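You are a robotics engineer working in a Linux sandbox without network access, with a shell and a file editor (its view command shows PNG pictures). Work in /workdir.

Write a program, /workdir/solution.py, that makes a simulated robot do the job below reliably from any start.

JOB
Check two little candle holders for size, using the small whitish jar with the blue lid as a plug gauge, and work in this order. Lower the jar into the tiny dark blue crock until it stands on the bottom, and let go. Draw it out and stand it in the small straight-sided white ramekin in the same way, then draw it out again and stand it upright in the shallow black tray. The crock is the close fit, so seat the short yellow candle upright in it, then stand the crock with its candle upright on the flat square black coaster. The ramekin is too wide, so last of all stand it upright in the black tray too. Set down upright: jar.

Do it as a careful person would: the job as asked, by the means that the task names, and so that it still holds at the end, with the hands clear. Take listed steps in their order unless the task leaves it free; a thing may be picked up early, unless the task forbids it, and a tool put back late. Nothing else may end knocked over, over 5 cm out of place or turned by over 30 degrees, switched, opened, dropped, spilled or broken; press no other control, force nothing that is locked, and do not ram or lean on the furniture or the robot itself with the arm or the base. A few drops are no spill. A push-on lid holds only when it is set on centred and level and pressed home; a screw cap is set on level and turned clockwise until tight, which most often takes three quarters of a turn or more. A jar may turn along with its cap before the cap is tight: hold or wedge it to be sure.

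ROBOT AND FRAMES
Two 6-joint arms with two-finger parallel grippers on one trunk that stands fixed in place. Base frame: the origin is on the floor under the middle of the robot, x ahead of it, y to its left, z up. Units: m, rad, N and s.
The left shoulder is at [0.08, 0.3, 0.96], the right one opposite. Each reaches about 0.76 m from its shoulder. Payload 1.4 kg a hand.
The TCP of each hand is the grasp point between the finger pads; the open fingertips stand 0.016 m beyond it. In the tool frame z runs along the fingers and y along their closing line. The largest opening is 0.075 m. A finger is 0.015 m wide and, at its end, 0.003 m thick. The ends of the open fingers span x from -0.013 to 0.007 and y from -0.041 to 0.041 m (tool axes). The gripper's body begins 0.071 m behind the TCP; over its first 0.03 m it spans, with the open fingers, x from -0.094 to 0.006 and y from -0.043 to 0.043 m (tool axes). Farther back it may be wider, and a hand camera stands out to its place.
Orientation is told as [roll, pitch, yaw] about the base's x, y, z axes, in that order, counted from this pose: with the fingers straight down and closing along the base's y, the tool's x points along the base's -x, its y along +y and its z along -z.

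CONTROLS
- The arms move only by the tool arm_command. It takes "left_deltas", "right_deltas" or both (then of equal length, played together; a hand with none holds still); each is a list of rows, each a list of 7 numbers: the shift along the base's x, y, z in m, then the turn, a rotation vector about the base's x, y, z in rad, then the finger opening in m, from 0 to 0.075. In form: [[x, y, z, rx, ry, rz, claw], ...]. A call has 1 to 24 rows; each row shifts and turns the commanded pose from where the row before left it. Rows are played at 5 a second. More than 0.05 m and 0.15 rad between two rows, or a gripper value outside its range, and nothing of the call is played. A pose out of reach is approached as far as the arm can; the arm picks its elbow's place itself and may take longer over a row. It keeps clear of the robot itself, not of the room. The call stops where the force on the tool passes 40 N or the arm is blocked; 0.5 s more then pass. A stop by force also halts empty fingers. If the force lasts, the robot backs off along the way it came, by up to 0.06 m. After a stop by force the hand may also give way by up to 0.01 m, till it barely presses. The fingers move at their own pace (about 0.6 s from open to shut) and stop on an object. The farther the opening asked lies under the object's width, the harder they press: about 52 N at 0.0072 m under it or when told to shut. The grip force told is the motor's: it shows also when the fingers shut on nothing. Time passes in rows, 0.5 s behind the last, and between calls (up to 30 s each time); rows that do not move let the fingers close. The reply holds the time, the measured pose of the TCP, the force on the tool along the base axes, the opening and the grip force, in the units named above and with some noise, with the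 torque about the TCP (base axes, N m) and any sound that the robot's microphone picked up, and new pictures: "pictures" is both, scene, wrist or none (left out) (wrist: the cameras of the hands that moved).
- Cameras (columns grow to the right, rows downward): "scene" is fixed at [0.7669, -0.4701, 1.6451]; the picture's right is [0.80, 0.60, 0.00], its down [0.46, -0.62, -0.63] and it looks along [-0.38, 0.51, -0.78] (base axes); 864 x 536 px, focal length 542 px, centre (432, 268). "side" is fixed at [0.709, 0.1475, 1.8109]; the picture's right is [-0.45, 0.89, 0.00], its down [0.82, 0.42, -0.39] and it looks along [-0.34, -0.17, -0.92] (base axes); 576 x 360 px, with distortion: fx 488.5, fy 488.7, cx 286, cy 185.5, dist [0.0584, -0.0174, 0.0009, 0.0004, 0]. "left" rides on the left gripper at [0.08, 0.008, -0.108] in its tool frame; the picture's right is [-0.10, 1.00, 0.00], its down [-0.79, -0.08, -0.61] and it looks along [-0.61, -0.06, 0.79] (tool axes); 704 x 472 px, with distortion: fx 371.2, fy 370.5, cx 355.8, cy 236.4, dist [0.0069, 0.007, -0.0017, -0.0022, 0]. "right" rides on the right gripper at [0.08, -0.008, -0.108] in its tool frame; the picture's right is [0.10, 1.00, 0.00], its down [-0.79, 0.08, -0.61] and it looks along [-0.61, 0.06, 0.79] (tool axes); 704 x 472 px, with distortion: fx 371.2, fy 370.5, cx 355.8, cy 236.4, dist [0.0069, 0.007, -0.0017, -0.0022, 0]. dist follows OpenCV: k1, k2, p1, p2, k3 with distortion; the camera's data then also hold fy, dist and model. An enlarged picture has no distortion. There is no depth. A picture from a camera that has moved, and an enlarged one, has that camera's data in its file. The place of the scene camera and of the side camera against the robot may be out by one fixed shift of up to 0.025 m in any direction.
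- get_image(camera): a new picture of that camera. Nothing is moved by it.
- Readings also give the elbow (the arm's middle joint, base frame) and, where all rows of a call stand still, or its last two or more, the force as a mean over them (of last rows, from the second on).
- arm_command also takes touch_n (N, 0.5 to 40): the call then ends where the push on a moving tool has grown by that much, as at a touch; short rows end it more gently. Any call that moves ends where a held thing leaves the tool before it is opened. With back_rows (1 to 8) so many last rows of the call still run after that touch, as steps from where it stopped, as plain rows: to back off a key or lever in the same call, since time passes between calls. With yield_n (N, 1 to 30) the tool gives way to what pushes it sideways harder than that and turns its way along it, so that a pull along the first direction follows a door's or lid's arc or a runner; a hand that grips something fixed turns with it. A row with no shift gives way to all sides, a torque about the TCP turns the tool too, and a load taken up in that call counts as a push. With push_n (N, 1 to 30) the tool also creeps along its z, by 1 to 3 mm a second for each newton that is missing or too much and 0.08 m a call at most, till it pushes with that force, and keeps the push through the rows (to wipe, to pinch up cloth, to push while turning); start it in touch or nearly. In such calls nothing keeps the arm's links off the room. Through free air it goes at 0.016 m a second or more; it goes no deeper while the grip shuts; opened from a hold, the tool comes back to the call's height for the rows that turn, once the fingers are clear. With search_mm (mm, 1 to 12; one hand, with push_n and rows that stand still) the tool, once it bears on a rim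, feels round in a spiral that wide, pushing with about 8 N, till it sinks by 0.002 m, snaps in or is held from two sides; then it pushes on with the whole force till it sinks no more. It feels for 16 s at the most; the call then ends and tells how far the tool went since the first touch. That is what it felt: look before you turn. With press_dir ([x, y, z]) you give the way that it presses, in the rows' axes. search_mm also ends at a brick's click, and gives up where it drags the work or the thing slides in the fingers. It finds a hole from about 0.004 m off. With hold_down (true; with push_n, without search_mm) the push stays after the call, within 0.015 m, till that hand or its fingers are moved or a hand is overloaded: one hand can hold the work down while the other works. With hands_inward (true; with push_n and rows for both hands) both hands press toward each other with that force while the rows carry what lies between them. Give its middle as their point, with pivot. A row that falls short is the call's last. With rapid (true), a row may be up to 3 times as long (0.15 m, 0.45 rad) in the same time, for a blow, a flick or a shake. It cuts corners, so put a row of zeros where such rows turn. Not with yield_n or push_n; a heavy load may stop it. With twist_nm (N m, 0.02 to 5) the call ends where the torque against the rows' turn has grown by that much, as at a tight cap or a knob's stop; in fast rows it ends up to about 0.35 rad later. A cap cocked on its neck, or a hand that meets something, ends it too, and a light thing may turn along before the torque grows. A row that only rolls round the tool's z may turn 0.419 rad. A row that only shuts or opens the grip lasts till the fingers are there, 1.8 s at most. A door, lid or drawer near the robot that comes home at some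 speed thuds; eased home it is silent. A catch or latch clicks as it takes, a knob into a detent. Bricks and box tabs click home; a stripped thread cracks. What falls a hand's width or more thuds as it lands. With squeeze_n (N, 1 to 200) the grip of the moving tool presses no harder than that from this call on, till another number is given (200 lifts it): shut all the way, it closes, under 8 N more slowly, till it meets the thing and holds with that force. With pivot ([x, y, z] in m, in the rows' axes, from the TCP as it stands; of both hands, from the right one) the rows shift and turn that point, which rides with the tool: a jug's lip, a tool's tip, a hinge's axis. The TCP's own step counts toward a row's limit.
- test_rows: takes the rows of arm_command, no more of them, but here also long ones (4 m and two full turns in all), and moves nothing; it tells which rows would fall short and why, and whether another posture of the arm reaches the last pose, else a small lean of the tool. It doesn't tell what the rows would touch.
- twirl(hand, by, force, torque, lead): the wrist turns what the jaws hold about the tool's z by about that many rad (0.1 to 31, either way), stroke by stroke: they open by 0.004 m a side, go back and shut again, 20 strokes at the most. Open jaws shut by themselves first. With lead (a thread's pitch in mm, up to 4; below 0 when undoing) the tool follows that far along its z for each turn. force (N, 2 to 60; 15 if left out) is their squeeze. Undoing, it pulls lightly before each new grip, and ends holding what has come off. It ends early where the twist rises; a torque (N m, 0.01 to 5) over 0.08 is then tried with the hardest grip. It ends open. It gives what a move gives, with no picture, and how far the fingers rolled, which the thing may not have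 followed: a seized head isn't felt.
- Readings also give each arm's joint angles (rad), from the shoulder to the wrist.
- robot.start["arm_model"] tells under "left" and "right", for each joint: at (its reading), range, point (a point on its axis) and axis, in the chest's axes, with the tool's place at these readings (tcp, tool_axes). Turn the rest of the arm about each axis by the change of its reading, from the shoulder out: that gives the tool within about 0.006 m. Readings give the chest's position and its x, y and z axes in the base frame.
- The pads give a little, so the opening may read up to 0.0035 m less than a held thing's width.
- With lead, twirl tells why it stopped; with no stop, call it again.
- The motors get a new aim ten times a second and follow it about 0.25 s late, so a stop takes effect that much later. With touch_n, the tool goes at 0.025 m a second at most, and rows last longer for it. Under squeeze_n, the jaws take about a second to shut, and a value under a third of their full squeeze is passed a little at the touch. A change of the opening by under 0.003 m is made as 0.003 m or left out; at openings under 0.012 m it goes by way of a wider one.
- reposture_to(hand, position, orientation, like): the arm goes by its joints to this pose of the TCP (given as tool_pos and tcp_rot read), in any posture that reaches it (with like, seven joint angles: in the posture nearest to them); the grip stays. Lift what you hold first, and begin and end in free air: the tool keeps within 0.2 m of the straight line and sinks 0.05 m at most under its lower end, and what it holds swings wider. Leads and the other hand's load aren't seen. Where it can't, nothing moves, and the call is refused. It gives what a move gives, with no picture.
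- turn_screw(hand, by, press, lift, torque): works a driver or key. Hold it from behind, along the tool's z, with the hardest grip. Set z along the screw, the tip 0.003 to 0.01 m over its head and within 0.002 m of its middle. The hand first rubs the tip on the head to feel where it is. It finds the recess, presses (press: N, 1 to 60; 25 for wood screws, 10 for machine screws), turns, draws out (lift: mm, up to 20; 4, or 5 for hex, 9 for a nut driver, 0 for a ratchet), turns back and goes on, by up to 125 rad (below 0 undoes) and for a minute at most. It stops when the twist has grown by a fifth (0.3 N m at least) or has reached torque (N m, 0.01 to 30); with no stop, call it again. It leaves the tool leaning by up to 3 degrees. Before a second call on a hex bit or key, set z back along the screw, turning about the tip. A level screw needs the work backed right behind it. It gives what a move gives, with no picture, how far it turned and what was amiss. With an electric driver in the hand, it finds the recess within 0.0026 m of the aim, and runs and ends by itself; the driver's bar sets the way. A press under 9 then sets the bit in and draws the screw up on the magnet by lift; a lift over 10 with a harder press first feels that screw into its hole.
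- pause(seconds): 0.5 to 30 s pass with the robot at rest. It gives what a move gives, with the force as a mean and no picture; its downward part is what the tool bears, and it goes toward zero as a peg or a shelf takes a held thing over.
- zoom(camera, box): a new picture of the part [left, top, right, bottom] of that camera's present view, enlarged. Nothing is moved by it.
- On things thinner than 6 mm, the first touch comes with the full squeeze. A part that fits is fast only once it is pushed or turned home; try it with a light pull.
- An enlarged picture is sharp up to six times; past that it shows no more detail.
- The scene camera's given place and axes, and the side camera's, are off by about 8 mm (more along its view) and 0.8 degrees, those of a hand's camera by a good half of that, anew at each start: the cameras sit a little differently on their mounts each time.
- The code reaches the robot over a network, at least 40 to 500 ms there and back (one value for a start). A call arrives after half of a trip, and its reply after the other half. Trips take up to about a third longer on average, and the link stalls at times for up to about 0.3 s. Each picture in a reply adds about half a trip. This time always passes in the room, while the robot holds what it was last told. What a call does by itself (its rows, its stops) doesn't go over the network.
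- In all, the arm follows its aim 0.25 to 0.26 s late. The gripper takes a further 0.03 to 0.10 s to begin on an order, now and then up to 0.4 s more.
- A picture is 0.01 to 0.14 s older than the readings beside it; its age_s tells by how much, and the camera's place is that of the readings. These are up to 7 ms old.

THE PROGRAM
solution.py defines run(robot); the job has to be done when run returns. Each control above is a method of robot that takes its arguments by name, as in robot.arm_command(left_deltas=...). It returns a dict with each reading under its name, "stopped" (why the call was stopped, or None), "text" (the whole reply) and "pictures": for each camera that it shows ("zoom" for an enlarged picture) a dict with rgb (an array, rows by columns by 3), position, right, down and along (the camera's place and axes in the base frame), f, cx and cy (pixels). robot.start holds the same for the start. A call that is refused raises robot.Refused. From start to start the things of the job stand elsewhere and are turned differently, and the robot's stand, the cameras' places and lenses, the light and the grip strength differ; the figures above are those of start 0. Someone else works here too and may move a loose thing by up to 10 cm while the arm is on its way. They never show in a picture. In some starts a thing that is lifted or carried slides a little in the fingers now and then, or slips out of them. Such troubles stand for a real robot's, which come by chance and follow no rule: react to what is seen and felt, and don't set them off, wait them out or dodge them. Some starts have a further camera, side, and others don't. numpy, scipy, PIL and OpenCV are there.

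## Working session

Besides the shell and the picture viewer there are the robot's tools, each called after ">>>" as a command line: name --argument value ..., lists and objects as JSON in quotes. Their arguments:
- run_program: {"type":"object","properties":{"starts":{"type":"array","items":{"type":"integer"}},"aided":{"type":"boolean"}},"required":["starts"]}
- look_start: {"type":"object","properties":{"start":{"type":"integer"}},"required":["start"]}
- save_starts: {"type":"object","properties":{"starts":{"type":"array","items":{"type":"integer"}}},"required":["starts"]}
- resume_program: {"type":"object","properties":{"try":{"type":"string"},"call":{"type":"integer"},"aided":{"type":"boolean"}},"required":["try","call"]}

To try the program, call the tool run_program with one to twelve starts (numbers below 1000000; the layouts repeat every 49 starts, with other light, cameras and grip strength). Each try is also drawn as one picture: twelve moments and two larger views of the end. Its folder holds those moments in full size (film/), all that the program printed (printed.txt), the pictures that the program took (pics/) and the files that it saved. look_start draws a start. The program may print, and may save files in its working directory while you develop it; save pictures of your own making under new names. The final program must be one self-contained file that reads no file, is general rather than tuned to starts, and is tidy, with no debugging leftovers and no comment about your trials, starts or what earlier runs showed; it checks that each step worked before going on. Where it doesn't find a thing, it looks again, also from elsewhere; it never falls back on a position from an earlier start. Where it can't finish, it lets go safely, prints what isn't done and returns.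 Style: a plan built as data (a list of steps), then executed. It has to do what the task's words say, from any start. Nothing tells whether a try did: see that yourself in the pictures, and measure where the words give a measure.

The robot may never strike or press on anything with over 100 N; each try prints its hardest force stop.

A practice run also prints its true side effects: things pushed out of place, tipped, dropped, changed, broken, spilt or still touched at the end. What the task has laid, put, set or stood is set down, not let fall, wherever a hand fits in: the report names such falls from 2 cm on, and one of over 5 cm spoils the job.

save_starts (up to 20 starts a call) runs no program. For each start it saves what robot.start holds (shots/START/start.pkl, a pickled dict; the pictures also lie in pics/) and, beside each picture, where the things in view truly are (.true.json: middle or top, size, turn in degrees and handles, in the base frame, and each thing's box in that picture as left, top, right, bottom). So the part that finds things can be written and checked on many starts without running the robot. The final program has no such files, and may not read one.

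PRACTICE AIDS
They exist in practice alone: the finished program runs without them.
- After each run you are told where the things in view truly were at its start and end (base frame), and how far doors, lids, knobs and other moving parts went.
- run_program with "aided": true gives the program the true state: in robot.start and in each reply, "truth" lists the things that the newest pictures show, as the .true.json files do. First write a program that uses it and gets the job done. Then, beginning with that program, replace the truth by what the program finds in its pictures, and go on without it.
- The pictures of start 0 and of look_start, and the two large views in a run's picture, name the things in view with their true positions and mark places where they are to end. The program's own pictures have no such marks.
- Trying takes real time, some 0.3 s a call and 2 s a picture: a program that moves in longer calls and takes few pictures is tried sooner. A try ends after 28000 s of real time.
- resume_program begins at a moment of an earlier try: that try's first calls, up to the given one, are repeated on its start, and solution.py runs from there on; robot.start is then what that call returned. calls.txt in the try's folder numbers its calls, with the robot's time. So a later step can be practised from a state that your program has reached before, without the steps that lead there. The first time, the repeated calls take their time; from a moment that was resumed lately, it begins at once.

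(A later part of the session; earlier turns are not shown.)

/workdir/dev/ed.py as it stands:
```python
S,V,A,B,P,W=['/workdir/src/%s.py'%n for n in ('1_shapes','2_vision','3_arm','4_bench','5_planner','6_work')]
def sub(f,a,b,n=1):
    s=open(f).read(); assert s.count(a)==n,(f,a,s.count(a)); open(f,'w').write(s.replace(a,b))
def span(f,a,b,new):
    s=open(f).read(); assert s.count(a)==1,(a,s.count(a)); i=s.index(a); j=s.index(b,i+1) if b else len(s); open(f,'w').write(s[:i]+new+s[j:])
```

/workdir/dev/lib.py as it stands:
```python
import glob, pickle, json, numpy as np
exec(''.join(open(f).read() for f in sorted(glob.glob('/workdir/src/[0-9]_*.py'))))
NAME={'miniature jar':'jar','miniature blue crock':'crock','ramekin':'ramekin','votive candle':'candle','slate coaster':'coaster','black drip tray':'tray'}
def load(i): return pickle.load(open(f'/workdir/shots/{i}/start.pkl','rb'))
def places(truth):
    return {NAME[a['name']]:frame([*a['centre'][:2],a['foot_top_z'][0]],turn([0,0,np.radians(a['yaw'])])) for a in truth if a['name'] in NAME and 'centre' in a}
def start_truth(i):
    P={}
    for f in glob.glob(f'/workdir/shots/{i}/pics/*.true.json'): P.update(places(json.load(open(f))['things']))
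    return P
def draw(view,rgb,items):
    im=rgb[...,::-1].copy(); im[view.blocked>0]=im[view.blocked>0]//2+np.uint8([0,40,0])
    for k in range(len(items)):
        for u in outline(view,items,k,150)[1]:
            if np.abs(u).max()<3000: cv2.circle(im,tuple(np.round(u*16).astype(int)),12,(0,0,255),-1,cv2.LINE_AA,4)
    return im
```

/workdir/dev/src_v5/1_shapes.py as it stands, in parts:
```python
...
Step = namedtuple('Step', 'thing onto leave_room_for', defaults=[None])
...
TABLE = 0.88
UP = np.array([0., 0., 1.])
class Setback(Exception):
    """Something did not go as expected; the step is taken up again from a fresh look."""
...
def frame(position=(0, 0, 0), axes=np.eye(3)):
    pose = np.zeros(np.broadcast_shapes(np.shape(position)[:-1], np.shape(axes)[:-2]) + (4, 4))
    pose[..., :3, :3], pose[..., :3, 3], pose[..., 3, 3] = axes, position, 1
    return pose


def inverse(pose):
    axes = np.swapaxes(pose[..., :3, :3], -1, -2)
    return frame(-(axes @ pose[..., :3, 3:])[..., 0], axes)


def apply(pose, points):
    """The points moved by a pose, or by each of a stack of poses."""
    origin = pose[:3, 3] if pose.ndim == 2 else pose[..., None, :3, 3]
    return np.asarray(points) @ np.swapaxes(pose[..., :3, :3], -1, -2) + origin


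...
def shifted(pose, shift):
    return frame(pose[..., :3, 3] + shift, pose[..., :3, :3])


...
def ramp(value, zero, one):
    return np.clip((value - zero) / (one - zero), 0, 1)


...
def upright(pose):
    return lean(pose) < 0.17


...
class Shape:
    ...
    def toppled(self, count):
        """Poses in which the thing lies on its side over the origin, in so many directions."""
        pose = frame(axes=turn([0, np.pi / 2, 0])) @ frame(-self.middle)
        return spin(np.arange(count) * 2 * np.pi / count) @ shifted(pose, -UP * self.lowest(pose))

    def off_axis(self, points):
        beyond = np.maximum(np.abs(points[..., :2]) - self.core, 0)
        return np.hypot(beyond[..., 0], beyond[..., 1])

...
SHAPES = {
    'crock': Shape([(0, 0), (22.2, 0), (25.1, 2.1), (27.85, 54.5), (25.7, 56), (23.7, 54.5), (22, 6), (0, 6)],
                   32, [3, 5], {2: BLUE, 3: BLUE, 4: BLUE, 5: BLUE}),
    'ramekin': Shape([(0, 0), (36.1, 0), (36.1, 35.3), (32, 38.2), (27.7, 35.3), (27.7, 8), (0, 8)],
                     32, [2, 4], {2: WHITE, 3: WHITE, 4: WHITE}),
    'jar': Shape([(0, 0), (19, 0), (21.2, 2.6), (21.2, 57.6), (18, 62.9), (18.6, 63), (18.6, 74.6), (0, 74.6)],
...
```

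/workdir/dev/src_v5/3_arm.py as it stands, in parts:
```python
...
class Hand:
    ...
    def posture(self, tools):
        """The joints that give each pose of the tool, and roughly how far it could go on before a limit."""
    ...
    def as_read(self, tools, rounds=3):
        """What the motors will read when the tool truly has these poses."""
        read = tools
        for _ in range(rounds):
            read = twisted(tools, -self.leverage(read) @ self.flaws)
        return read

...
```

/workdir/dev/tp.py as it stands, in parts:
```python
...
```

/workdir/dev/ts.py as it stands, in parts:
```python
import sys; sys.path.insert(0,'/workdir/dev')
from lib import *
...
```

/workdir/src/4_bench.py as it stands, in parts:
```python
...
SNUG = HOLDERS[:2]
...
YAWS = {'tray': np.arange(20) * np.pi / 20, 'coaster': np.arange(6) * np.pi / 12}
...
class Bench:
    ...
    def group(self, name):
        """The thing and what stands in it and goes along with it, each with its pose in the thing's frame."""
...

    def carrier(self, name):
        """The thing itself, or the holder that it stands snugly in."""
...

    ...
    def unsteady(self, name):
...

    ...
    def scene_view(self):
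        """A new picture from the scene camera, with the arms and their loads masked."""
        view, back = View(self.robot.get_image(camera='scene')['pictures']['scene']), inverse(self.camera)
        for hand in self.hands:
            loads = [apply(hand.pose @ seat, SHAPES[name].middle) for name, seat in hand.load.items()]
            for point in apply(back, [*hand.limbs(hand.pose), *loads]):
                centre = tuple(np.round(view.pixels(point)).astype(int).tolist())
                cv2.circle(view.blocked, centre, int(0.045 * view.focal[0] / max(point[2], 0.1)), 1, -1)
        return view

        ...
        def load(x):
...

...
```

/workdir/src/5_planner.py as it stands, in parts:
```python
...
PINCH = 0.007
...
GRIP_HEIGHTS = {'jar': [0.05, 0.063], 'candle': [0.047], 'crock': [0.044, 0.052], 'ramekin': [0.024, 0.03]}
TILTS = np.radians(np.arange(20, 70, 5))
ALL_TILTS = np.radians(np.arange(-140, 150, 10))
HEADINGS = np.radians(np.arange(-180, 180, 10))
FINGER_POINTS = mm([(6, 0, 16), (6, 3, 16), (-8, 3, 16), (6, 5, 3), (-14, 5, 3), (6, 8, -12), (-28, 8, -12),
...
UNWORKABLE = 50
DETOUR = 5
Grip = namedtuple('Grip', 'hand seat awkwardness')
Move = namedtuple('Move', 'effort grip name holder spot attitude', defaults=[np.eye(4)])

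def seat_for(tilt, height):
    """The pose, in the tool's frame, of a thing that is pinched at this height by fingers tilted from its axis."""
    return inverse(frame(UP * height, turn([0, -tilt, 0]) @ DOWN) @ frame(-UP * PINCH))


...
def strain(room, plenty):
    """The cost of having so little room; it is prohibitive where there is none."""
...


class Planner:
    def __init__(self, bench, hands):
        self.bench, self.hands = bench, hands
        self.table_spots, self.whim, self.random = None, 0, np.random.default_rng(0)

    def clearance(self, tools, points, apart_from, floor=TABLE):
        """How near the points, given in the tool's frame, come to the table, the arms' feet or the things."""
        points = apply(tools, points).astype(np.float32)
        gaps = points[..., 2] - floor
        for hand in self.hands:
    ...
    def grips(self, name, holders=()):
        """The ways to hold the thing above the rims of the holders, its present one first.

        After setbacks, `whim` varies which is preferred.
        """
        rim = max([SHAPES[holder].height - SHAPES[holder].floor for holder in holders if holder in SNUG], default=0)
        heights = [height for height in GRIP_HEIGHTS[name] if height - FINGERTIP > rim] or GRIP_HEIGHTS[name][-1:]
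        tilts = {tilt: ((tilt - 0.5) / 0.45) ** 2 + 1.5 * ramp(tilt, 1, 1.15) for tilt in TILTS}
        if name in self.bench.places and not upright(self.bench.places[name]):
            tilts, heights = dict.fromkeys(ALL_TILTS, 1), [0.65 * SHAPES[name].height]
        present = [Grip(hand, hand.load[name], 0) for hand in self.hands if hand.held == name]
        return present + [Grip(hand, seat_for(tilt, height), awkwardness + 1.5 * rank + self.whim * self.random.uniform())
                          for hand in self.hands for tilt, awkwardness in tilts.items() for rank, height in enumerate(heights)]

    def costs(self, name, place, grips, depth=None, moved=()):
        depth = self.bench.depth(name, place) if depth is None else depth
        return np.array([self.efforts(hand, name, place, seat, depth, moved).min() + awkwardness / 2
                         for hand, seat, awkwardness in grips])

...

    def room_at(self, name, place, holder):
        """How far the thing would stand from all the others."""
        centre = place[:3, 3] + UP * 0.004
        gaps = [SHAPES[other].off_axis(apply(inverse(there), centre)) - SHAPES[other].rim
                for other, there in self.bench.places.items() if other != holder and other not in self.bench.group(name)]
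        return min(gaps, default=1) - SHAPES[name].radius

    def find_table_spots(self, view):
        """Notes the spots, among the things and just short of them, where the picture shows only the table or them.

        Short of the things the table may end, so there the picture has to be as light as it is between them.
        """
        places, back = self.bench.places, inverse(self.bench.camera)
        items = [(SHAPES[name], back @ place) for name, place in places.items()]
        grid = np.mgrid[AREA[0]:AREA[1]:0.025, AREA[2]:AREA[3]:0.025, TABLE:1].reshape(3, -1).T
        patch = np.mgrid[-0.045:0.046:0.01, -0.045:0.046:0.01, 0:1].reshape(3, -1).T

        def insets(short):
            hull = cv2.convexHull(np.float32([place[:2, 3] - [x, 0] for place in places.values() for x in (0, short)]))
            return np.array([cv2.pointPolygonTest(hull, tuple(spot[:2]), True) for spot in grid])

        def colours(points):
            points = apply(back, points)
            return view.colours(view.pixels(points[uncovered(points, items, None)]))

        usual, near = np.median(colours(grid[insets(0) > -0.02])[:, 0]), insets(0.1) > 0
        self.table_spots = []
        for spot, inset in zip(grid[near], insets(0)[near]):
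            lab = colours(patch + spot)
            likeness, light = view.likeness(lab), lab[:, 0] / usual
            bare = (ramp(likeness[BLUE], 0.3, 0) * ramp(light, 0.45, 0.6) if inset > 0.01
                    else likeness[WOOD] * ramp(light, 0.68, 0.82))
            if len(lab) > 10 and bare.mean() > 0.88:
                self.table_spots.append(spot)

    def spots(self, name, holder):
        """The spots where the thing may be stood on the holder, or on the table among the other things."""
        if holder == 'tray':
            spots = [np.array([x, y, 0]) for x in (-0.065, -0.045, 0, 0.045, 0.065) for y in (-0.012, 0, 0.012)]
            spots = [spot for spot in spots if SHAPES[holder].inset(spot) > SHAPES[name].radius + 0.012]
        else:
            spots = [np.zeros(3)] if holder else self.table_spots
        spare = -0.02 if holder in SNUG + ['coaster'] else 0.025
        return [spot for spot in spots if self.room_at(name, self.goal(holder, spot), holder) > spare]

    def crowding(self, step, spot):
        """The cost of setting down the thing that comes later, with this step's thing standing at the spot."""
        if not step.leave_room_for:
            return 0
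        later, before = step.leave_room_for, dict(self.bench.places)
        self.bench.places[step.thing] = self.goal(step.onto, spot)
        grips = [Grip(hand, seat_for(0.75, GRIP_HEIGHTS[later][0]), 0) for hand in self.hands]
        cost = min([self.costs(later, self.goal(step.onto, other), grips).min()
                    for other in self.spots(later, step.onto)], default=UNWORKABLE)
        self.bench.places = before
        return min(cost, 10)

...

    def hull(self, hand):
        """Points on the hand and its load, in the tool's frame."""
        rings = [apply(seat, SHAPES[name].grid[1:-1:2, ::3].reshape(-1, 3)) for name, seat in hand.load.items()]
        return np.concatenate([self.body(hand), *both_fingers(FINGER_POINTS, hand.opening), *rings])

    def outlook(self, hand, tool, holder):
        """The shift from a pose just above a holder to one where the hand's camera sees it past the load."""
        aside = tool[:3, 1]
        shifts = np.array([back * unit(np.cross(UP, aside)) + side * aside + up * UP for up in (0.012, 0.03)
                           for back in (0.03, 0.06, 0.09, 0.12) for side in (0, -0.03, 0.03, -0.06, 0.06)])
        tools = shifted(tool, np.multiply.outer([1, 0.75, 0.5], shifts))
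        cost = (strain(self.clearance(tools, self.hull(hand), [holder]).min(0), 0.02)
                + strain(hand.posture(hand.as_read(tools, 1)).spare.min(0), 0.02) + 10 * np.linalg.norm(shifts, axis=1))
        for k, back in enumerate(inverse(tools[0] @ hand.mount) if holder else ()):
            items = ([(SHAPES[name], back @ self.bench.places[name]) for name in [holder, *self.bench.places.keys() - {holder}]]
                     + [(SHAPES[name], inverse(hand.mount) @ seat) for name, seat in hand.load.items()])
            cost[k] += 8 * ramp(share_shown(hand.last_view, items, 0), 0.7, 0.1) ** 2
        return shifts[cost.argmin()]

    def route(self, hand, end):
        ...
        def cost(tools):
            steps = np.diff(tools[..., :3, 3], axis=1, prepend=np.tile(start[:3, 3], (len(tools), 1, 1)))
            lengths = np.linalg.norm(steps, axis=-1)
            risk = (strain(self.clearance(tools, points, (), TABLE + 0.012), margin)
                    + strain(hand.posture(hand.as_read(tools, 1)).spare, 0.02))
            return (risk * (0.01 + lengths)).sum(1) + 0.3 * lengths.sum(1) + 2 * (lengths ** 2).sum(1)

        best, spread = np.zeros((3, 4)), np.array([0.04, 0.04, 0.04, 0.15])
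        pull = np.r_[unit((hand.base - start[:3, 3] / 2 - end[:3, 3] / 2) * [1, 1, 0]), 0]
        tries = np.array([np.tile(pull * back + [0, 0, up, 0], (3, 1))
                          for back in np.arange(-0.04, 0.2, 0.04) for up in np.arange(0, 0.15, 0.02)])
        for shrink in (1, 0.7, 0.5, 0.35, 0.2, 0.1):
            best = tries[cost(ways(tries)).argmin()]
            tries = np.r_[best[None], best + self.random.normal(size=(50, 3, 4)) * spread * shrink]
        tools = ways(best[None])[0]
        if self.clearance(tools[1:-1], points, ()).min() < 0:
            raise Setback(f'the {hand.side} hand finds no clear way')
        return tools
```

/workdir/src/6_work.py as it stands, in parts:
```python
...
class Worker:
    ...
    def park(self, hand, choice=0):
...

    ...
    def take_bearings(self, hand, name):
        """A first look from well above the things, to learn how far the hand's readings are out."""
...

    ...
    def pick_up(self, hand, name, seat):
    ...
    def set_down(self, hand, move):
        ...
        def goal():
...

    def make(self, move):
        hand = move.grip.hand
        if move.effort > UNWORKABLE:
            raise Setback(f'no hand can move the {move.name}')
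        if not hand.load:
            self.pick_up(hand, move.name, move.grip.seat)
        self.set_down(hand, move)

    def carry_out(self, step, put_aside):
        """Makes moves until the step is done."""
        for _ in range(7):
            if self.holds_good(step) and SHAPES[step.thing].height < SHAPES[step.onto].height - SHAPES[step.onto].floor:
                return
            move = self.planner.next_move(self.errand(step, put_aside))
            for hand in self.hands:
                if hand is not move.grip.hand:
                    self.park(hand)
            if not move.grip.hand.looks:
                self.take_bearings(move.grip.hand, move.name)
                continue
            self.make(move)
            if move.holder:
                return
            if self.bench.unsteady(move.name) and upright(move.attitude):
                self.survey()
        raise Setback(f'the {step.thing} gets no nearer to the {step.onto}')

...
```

```bash
cd /workdir/dev && cat > /tmp/e.py <<'E'
import sys; sys.path.insert(0,'/workdir/dev')
from ed import *
sub(P,'''TILTS = np.radians(np.arange(20, 70, 5))
''','''TILTS = np.radians(np.arange(20, 70, 5))
STRETCHED_TILTS = np.radians(np.arange(55, 75, 2.5))
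''')
sub(P,'''def seat_for(tilt, height):''','''def seat_for(tilt, height, pinch=PINCH):''')
sub(P,'''@ frame(-UP * PINCH))''','''@ frame(-UP * pinch))''')
span(P,'''        tilts = {tilt: ((tilt - 0.5)''','    def costs(','''        seats = [(seat_for(tilt, height), ((tilt - 0.5) / 0.45) ** 2 + 1.5 * ramp(tilt, 1, 1.15) + 1.5 * rank)
                 for tilt in TILTS for rank, height in enumerate(heights)]
        seats += [(seat_for(tilt, heights[-1] + 0.003, PINCH + 0.004), 8) for tilt in STRETCHED_TILTS]
        if name in self.bench.places and not upright(self.bench.places[name]):
            seats = [(seat_for(tilt, 0.65 * SHAPES[name].height), 1) for tilt in ALL_TILTS]
        present = [Grip(hand, hand.load[name], 0) for hand in self.hands if hand.held == name]
        return present + [Grip(hand, seat, awkwardness + self.whim * self.random.uniform())
                          for hand in self.hands for seat, awkwardness in seats]

''')
span(P,'    def room_at(','    def find_table_spots(','''    def room_at(self, name, holder, spot):
        """How far the thing would stand from all the others."""
        centre = self.goal(holder, spot)[:3, 3] + UP * 0.004
        apart = [holder, *self.bench.group(name), *(YAWS if holder in SNUG else ())]
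        gaps = [SHAPES[other].off_axis(apply(inverse(there), centre)) - SHAPES[other].rim
                for other, there in self.bench.places.items() if other not in apart]
        return min(gaps, default=1) - SHAPES[name].radius

''')
sub(P,'''        spare = -0.02 if holder in SNUG + ['coaster'] else 0.025
        return [spot for spot in spots if self.room_at(name, self.goal(holder, spot), holder) > spare]
''','''        return [spot for spot in spots if self.room_at(name, holder, spot) > (0.004 if holder else 0.025)]
''')
span(P,'    def crowding(','    def hull(','''    def giving(self, name, holder, spot, grips):
        """For each grip, the cost of setting the thing down at a spot."""
        cost = self.costs(name, self.goal(holder, spot), grips) + strain(self.room_at(name, holder, spot), 0.025)
        if not holder and name in self.bench.places:
            cost += 3 * np.linalg.norm(self.bench.places[name][:3, 3] - spot)
        return cost

    def crowding(self, step, spot):
        """The cost of setting down the thing that comes later, with this step's thing standing at the spot."""
        if not step.leave_room_for:
            return 0
        later, before = step.leave_room_for, dict(self.bench.places)
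        self.bench.places[step.thing] = self.goal(step.onto, spot)
        grips = [Grip(hand, seat_for(0.75, GRIP_HEIGHTS[later][0]), 0) for hand in self.hands]
        cost = min([self.giving(later, step.onto, other, grips).min() for other in self.spots(later, step.onto)], default=10)
        self.bench.places = before
        return min(cost, 10)

    def next_move(self, step):
        """The best move toward the end of a step; if none is workable, one that takes a neighbour out of the way."""
        move = cheapest(self.moves(step, self.spots(step.thing, step.onto)))
        if move.effort > UNWORKABLE and step.thing in self.bench.places:
            move = next((move for move in self.clearings(step) if move.effort < UNWORKABLE), move)
        if move.effort > UNWORKABLE:
            raise Setback(f'no hand can move the {step.thing}')
        return move

    def moves(self, step, spots):
        """The move straight to one of the spots and, if that is hard, those that first bring a thing within reach."""
        name, holder, places = step.thing, step.onto, self.bench.places
        if not spots:
            return
        held = name not in places
        grips = self.grips(name, [holder] if held else [holder, self.bench.holder(name, places[name])])
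        take = np.r_[0, np.full(len(grips) - 1, np.inf)] if held else self.costs(name, places[name], grips)
        give = np.array([self.giving(name, holder, spot, grips) + self.crowding(step, spot) for spot in spots])
        at, grip = np.unravel_index((take + give).argmin(), give.shape)
        effort = take[grip] + give[at, grip]
        yield Move(effort, grips[grip], name, holder, spots[at])
        if holder and effort > DETOUR + 3:
            yield from self.handovers(name, grips, take, give.min(0))
        if holder in SNUG and effort > DETOUR + 3 and not held:
            yield from self.fetchings(name, holder, grips, take)
        if not holder and effort > 3 * DETOUR and self.bench.unsteady(name):
            yield from self.turnings(name, grips, take, give.min(0))

    def handovers(self, name, grips, take, give):
        """Moves that stand the thing on the table, from where it can go on in another grip or hand."""
        grips, take, give = workable(grips, take, give)
        for spot in self.spots(name, None) if grips else ():
            there = self.giving(name, None, spot, grips)
            effort = DETOUR + (take + there).min() + (there + give).min()
            yield Move(effort, grips[(take + there).argmin()], name, None, spot)

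    def fetchings(self, name, holder, grips, take):
        """Moves that stand the holder where the thing is easier to put in."""
        shape, holds = SHAPES[holder], self.grips(holder)
        holds, fetch = workable(holds, self.costs(holder, self.bench.places[holder], holds))
        grips, take = workable(grips, take)
        for spot in self.spots(holder, None) if grips and holds else ():
            bring = fetch + self.giving(holder, None, spot, holds)
            floor = shifted(self.goal(None, spot), UP * shape.floor)
            after = take + self.costs(name, floor, grips, shape.height - shape.floor, [holder])
            yield Move(DETOUR + bring.min() + after.min(), holds[bring.argmin()], holder, None, spot)

    def turnings(self, name, grips, take, give):
        """Moves that lay a toppled thing down elsewhere, turned so that it can then be stood up."""
        grips, take, give = workable(grips, take, give)
        spots = self.spots(name, None)
        for spot in spots[::len(spots) // 16 + 1] if grips else ():
            for attitude in SHAPES[name].toppled(12):
                there = self.costs(name, self.goal(None, spot) @ attitude, grips)
                effort = 2 * DETOUR + (take + there).min() + (there + give).min()
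                yield Move(effort, grips[(take + there).argmin()], name, None, spot, attitude)

    def clearings(self, step):
        """Moves that take a thing near those of the step farther away; the nearest one comes first."""
        bench, involved = self.bench, [self.bench.carrier(name) for name in step[:2] if name]
        centres = np.array([apply(bench.places[name], SHAPES[name].middle) for name in involved])

        def distance(point):
            return np.linalg.norm((centres - point)[:, :2], axis=1).min()

        loose = {name: distance(place[:3, 3]) for name, place in bench.places.items()
                 if name in GRIP_HEIGHTS and name not in involved and not bench.holder(name, place)}
        for name in sorted(loose, key=loose.get):
            if loose[name] < 0.13:
                spots = [spot for spot in self.spots(name, None) if distance(spot) > 0.14]
                yield cheapest(self.moves(Step(name, None), spots))

''')
sub(P,'''class Planner:
''','''def cheapest(moves):
    return min(moves, key=lambda move: move.effort, default=Move(np.inf, None, None, None, None))


def workable(grips, *costs):
    """The grips for which one of the costs is bearable, with those costs."""
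    useful = np.flatnonzero(np.min(costs, 0) < UNWORKABLE)
    return [grips[k] for k in useful], *(cost[useful] for cost in costs)


class Planner:
''')
sub(P,'''    def outlook(self, hand, tool, holder):''','''    def exposure(self, hand, tools):
        """The cost of having the load high up, or away from where the table is known to be, in case it falls."""
        if not hand.load:
            return 0
        feet = (tools @ hand.load[hand.held])[..., :3, 3]
        known = np.array([*self.table_spots, *(place[:3, 3] for place in self.bench.places.values())])
        astray = np.linalg.norm(feet[..., None, :2] - known[:, :2], axis=-1).min(-1)
        return 8 * (feet[..., 2] - TABLE) + 4 * ramp(astray, 0.025, 0.06)

    def outlook(self, hand, tool, holder):''')
sub(P,'''.spare.min(0), 0.02) + 10 * np.linalg.norm(shifts, axis=1))
''','''.spare.min(0), 0.02)
                + self.exposure(hand, tools[0]) + 10 * np.linalg.norm(shifts, axis=1))
''')
sub(P,'''            risk = (strain(self.clearance(tools, points, (), TABLE + 0.012), margin)
                    + strain(hand.posture(hand.as_read(tools, 1)).spare, 0.02))
''','''            risk = (strain(self.clearance(tools, points, (), TABLE + 0.012 * (not hand.load)), margin)
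                    + strain(hand.posture(hand.as_read(tools, 1)).spare, 0.02) + self.exposure(hand, tools))
''')
sub(P,'''for up in np.arange(0, 0.15, 0.02)])
        for shrink in (1, 0.7, 0.5, 0.35, 0.2, 0.1):''','''for up in np.arange(-0.02, 0.15, 0.02)])
        for shrink in np.geomspace(1, 0.1, 9):''')
sub(W,'''        hand = move.grip.hand
        if move.effort > UNWORKABLE:
            raise Setback(f'no hand can move the {move.name}')
        if not hand.load:
            self.pick_up(hand, move.name, move.grip.seat)
        self.set_down(hand, move)

''','@@')
sub(W,'''    def make(self, move):
@@''','')
span(W,'''            for hand in self.hands:
                if hand is not move.grip.hand:''','''            if move.holder:''','''            hand = move.grip.hand
            self.park(next(other for other in self.hands if other is not hand))
            if not hand.looks:
                self.take_bearings(hand, move.name)
                continue
            if not hand.load:
                self.pick_up(hand, move.name, move.grip.seat)
            self.set_down(hand, move)
''')
E
python /tmp/e.py; (OMP_NUM_THREADS=1 python tp.py 0 > /tmp/o0 2>&1 & OMP_NUM_THREADS=1 python tp.py 1 > /tmp/o1 2>&1; wait); cat /tmp/o0 /tmp/o1 | sort -n | cut -c1-240
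```

```text
0 105 3s Rjar>cro40:0,0 Rjar>ram40:0,0 Ljar>tra55:0,0 Rcan>cro40:0,0 Rcro>coa30:0,0 Lram>tra50:0,0
1 83 3s Rjar>cro55:0,0 Rjar>ram55:0,1 Rjar>tra55:0,0 Rcan>cro55:0,0 Rcro>coa50:0,0 Lram>tra50:0,0
2 70 3s Rjar>cro30:0,0 Rjar>ram50:0,0 Ljar>tra50:0,0 Rcan>cro30:0,0 Rcro>coa40:0,0 Lram>tra40:0,0
3 125 3s Rjar>cro45:0,0 Rjar>ram65:0,2 Ljar>tra40:0,0 Rcan>cro40:0,0 Rcro>coa35:0,0 Lram>tra35:0,0
4 112 3s Rjar>cro65:0,0 Rjar>ram65:0,2 Ljar>tra55:1,0 Rcan>cro60:0,0 Rcro>coa55:0,0 Lram>tra50:1,0
5 76 3s Rjar>cro50:0,0 Rjar>ram50:0,0 Ljar>tra45:0,0 Rcan>cro45:0,0 Rcro>coa40:0,0 Lram>tra40:0,0
6 81 4s Rjar>cro35:0,0 Rjar>ram55:0,0 Ljar>tra40:0,0 Rcan>cro35:0,0 Rcro>coa30:0,0 Lram>tra30:0,0
7 152 3s Rjar>cro50:0,0 Ljar>ram55:0,0 Ljar>tra45:0,0 Rcan>cro50:0,0 Rcro>coa45:0,0 Lram>tra40:0,0
8 137 8s Rjar>cro60:0,1 Lram>___45:0,0 Rjar>ram60:1,0 Ljar>tra45:0,0 Rcan>cro60:0,0 Rcro>coa55:0,0 Lram>tra40:0,0
9 89 3s Rjar>cro40:0,0 Ljar>ram45:0,0 Ljar>tra30:0,0 Rcan>cro35:0,0 Rcro>coa30:0,0 Lram>tra30:0,0
10 96 3s Rjar>cro50:0,0 Ljar>ram60:1,0 Ljar>tra45:0,0 Rcan>cro50:0,0 Rcro>coa45:0,0 Lram>tra40:0,0
11 151 3s Rjar>cro55:0,0 Rjar>ram55:0,0 Ljar>tra45:0,0 Rcan>cro50:0,0 Rcro>coa45:0,0 Lram>tra40:0,0
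12 139 3s Rjar>cro60:0,0 Rjar>ram60:0,0 Ljar>tra45:0,0 Rcan>cro55:0,1 Rcro>coa55:0,0 Lram>tra40:0,0
13 106 3s Ljar>cro50:0,0 Ljar>ram50:0,0 Ljar>tra45:0,0 Lcan>cro50:0,0 Rcro>coa60:1,0 Lram>tra40:0,0
14 65 3s Rjar>cro55:0,0 Rjar>ram60:0,0 Ljar>tra40:0,0 Rcan>cro55:0,0 Rcro>coa50:0,0 Lram>tra35:0,0
15 52 3s Rjar>cro45:0,0 Rjar>ram45:0,0 Ljar>tra30:0,0 Rcan>cro45:0,0 Rcro>coa35:0,0 Lram>tra30:0,0
16 74 4s Rjar>cro35:0,0 Rjar>ram55:0,0 Ljar>tra45:0,0 Rcan>cro30:0,0 Rcro>coa30:0,0 Lram>tra40:0,0
17 99 4s Rjar>cro55:0,1 Rjar>ram55:1,0 Ljar>tra50:0,0 Rcan>cro55:0,0 Rcro>coa50:0,0 Lram>tra45:0,0
18 67 3s Ljar>cro35:0,0 Ljar>ram45:0,0 Ljar>tra45:0,0 Rcan>cro30:0,0 Rcro>coa40:0,0 Lram>tra40:0,0
19 121 21s Rjar>cro70:2,5 Rjar>ram72:4,6 Ljar>tra55:0,0 Rcro>___65:4,1 Rcan>cro40:0,0 Rcro>coa35:0,0 Lram>tra45:0,0
20 49 3s Rjar>cro55:0,0 Ljar>ram65:0,0 Ljar>tra50:0,0 Rcan>cro50:0,0 Rcro>coa45:0,0 Lram>tra45:0,0
21 44 3s Rjar>cro40:0,0 Rjar>ram55:0,0 Ljar>tra40:0,0 Rcan>cro40:0,0 Rcro>coa35:0,0 Lram>tra35:0,0
22 112 3s Rjar>cro40:0,0 Rjar>ram50:0,0 Ljar>tra55:0,0 Rcan>cro40:0,0 Rcro>coa30:0,0 Lram>tra50:0,0
23 83 3s Ljar>cro45:0,0 Ljar>ram45:0,0 Ljar>tra30:0,0 Lcan>cro45:0,0 Rcro>coa50:0,0 Lram>tra30:0,0
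24 90 3s Rjar>cro55:0,0 Rjar>ram65:0,0 Ljar>tra40:0,0 Rcan>cro50:0,0 Rcro>coa45:0,0 Lram>tra35:0,0
25 125 21s Rjar>cro70:2,4 Rjar>ram72:3,3 Ljar>tra55:0,0 Rcro>___65:5,3 Rcan>cro40:0,0 Rcro>coa35:0,0 Lram>tra50:0,0
26 34 3s Rjar>cro60:0,0 Rjar>ram65:0,4 Ljar>tra50:0,0 Rcan>cro55:0,1 Rcro>coa50:0,0 Lram>tra45:0,0
27 56 3s Ljar>cro55:0,0 Ljar>ram55:0,0 Ljar>tra50:0,0 Rcan>cro50:0,0 Rcro>coa45:0,0 Lram>tra45:0,0
28 92 3s Rjar>cro55:0,0 Rjar>ram55:0,0 Ljar>tra30:0,0 Rcan>cro55:0,0 Rcro>coa50:0,0 Lram>tra30:0,0
29 85 3s Ljar>cro60:0,0 Ljar>ram60:0,0 Ljar>tra50:0,0 Lcan>cro60:0,0 Rcro>coa60:1,0 Lram>tra45:0,0
30 116 3s Rjar>cro45:0,0 Rjar>ram50:0,0 Ljar>tra30:0,0 Rcan>cro45:0,0 Rcro>coa45:0,0 Lram>tra30:0,0
31 109 3s Ljar>cro45:0,0 Ljar>ram50:0,0 Ljar>tra45:0,0 Lcan>cro45:0,0 Rcro>coa55:0,0 Lram>tra40:0,0
32 69 3s Ljar>cro30:0,0 Ljar>ram30:0,0 Ljar>tra30:0,0 Lcan>cro30:0,0 Lcro>coa35:0,0 Lram>tra30:0,0
33 122 3s Rjar>cro55:0,0 Rjar>ram55:0,0 Ljar>tra30:0,0 Rcan>cro50:0,0 Rcro>coa45:0,0 Lram>tra30:0,0
34 112 16s Rjar>cro70:2,7 Rjar>ram72:5,2 Ljar>tra50:0,0 Rcro>___65:6,1 Rcan>cro35:0,0 Rcro>coa30:0,0 Lram>tra45:0,0
35 73 3s Ljar>cro55:0,0 Ljar>ram55:0,0 Ljar>tra50:0,0 Lcan>cro50:0,0 Rcro>coa55:1,0 Lram>tra45:0,0
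36 126 3s Rjar>cro45:0,0 Ljar>ram60:0,0 Ljar>tra45:0,0 Rcan>cro45:0,0 Rcro>coa40:0,0 Lram>tra40:0,0
37 106 3s Rjar>cro50:0,0 Ljar>ram55:0,0 Ljar>tra30:0,0 Rcan>cro45:0,0 Rcro>coa40:0,0 Lram>tra30:0,0
38 74 3s Rjar>cro65:0,1 Rjar>ram65:1,0 Ljar>tra50:0,0 Rcan>cro60:1,3 Rcro>coa60:1,0 Lram>tra45:0,0
39 118 3s Rjar>cro50:0,0 Rjar>ram55:0,1 Ljar>tra40:0,0 Rcan>cro50:0,0 Rcro>coa45:0,0 Lram>tra30:0,0
```

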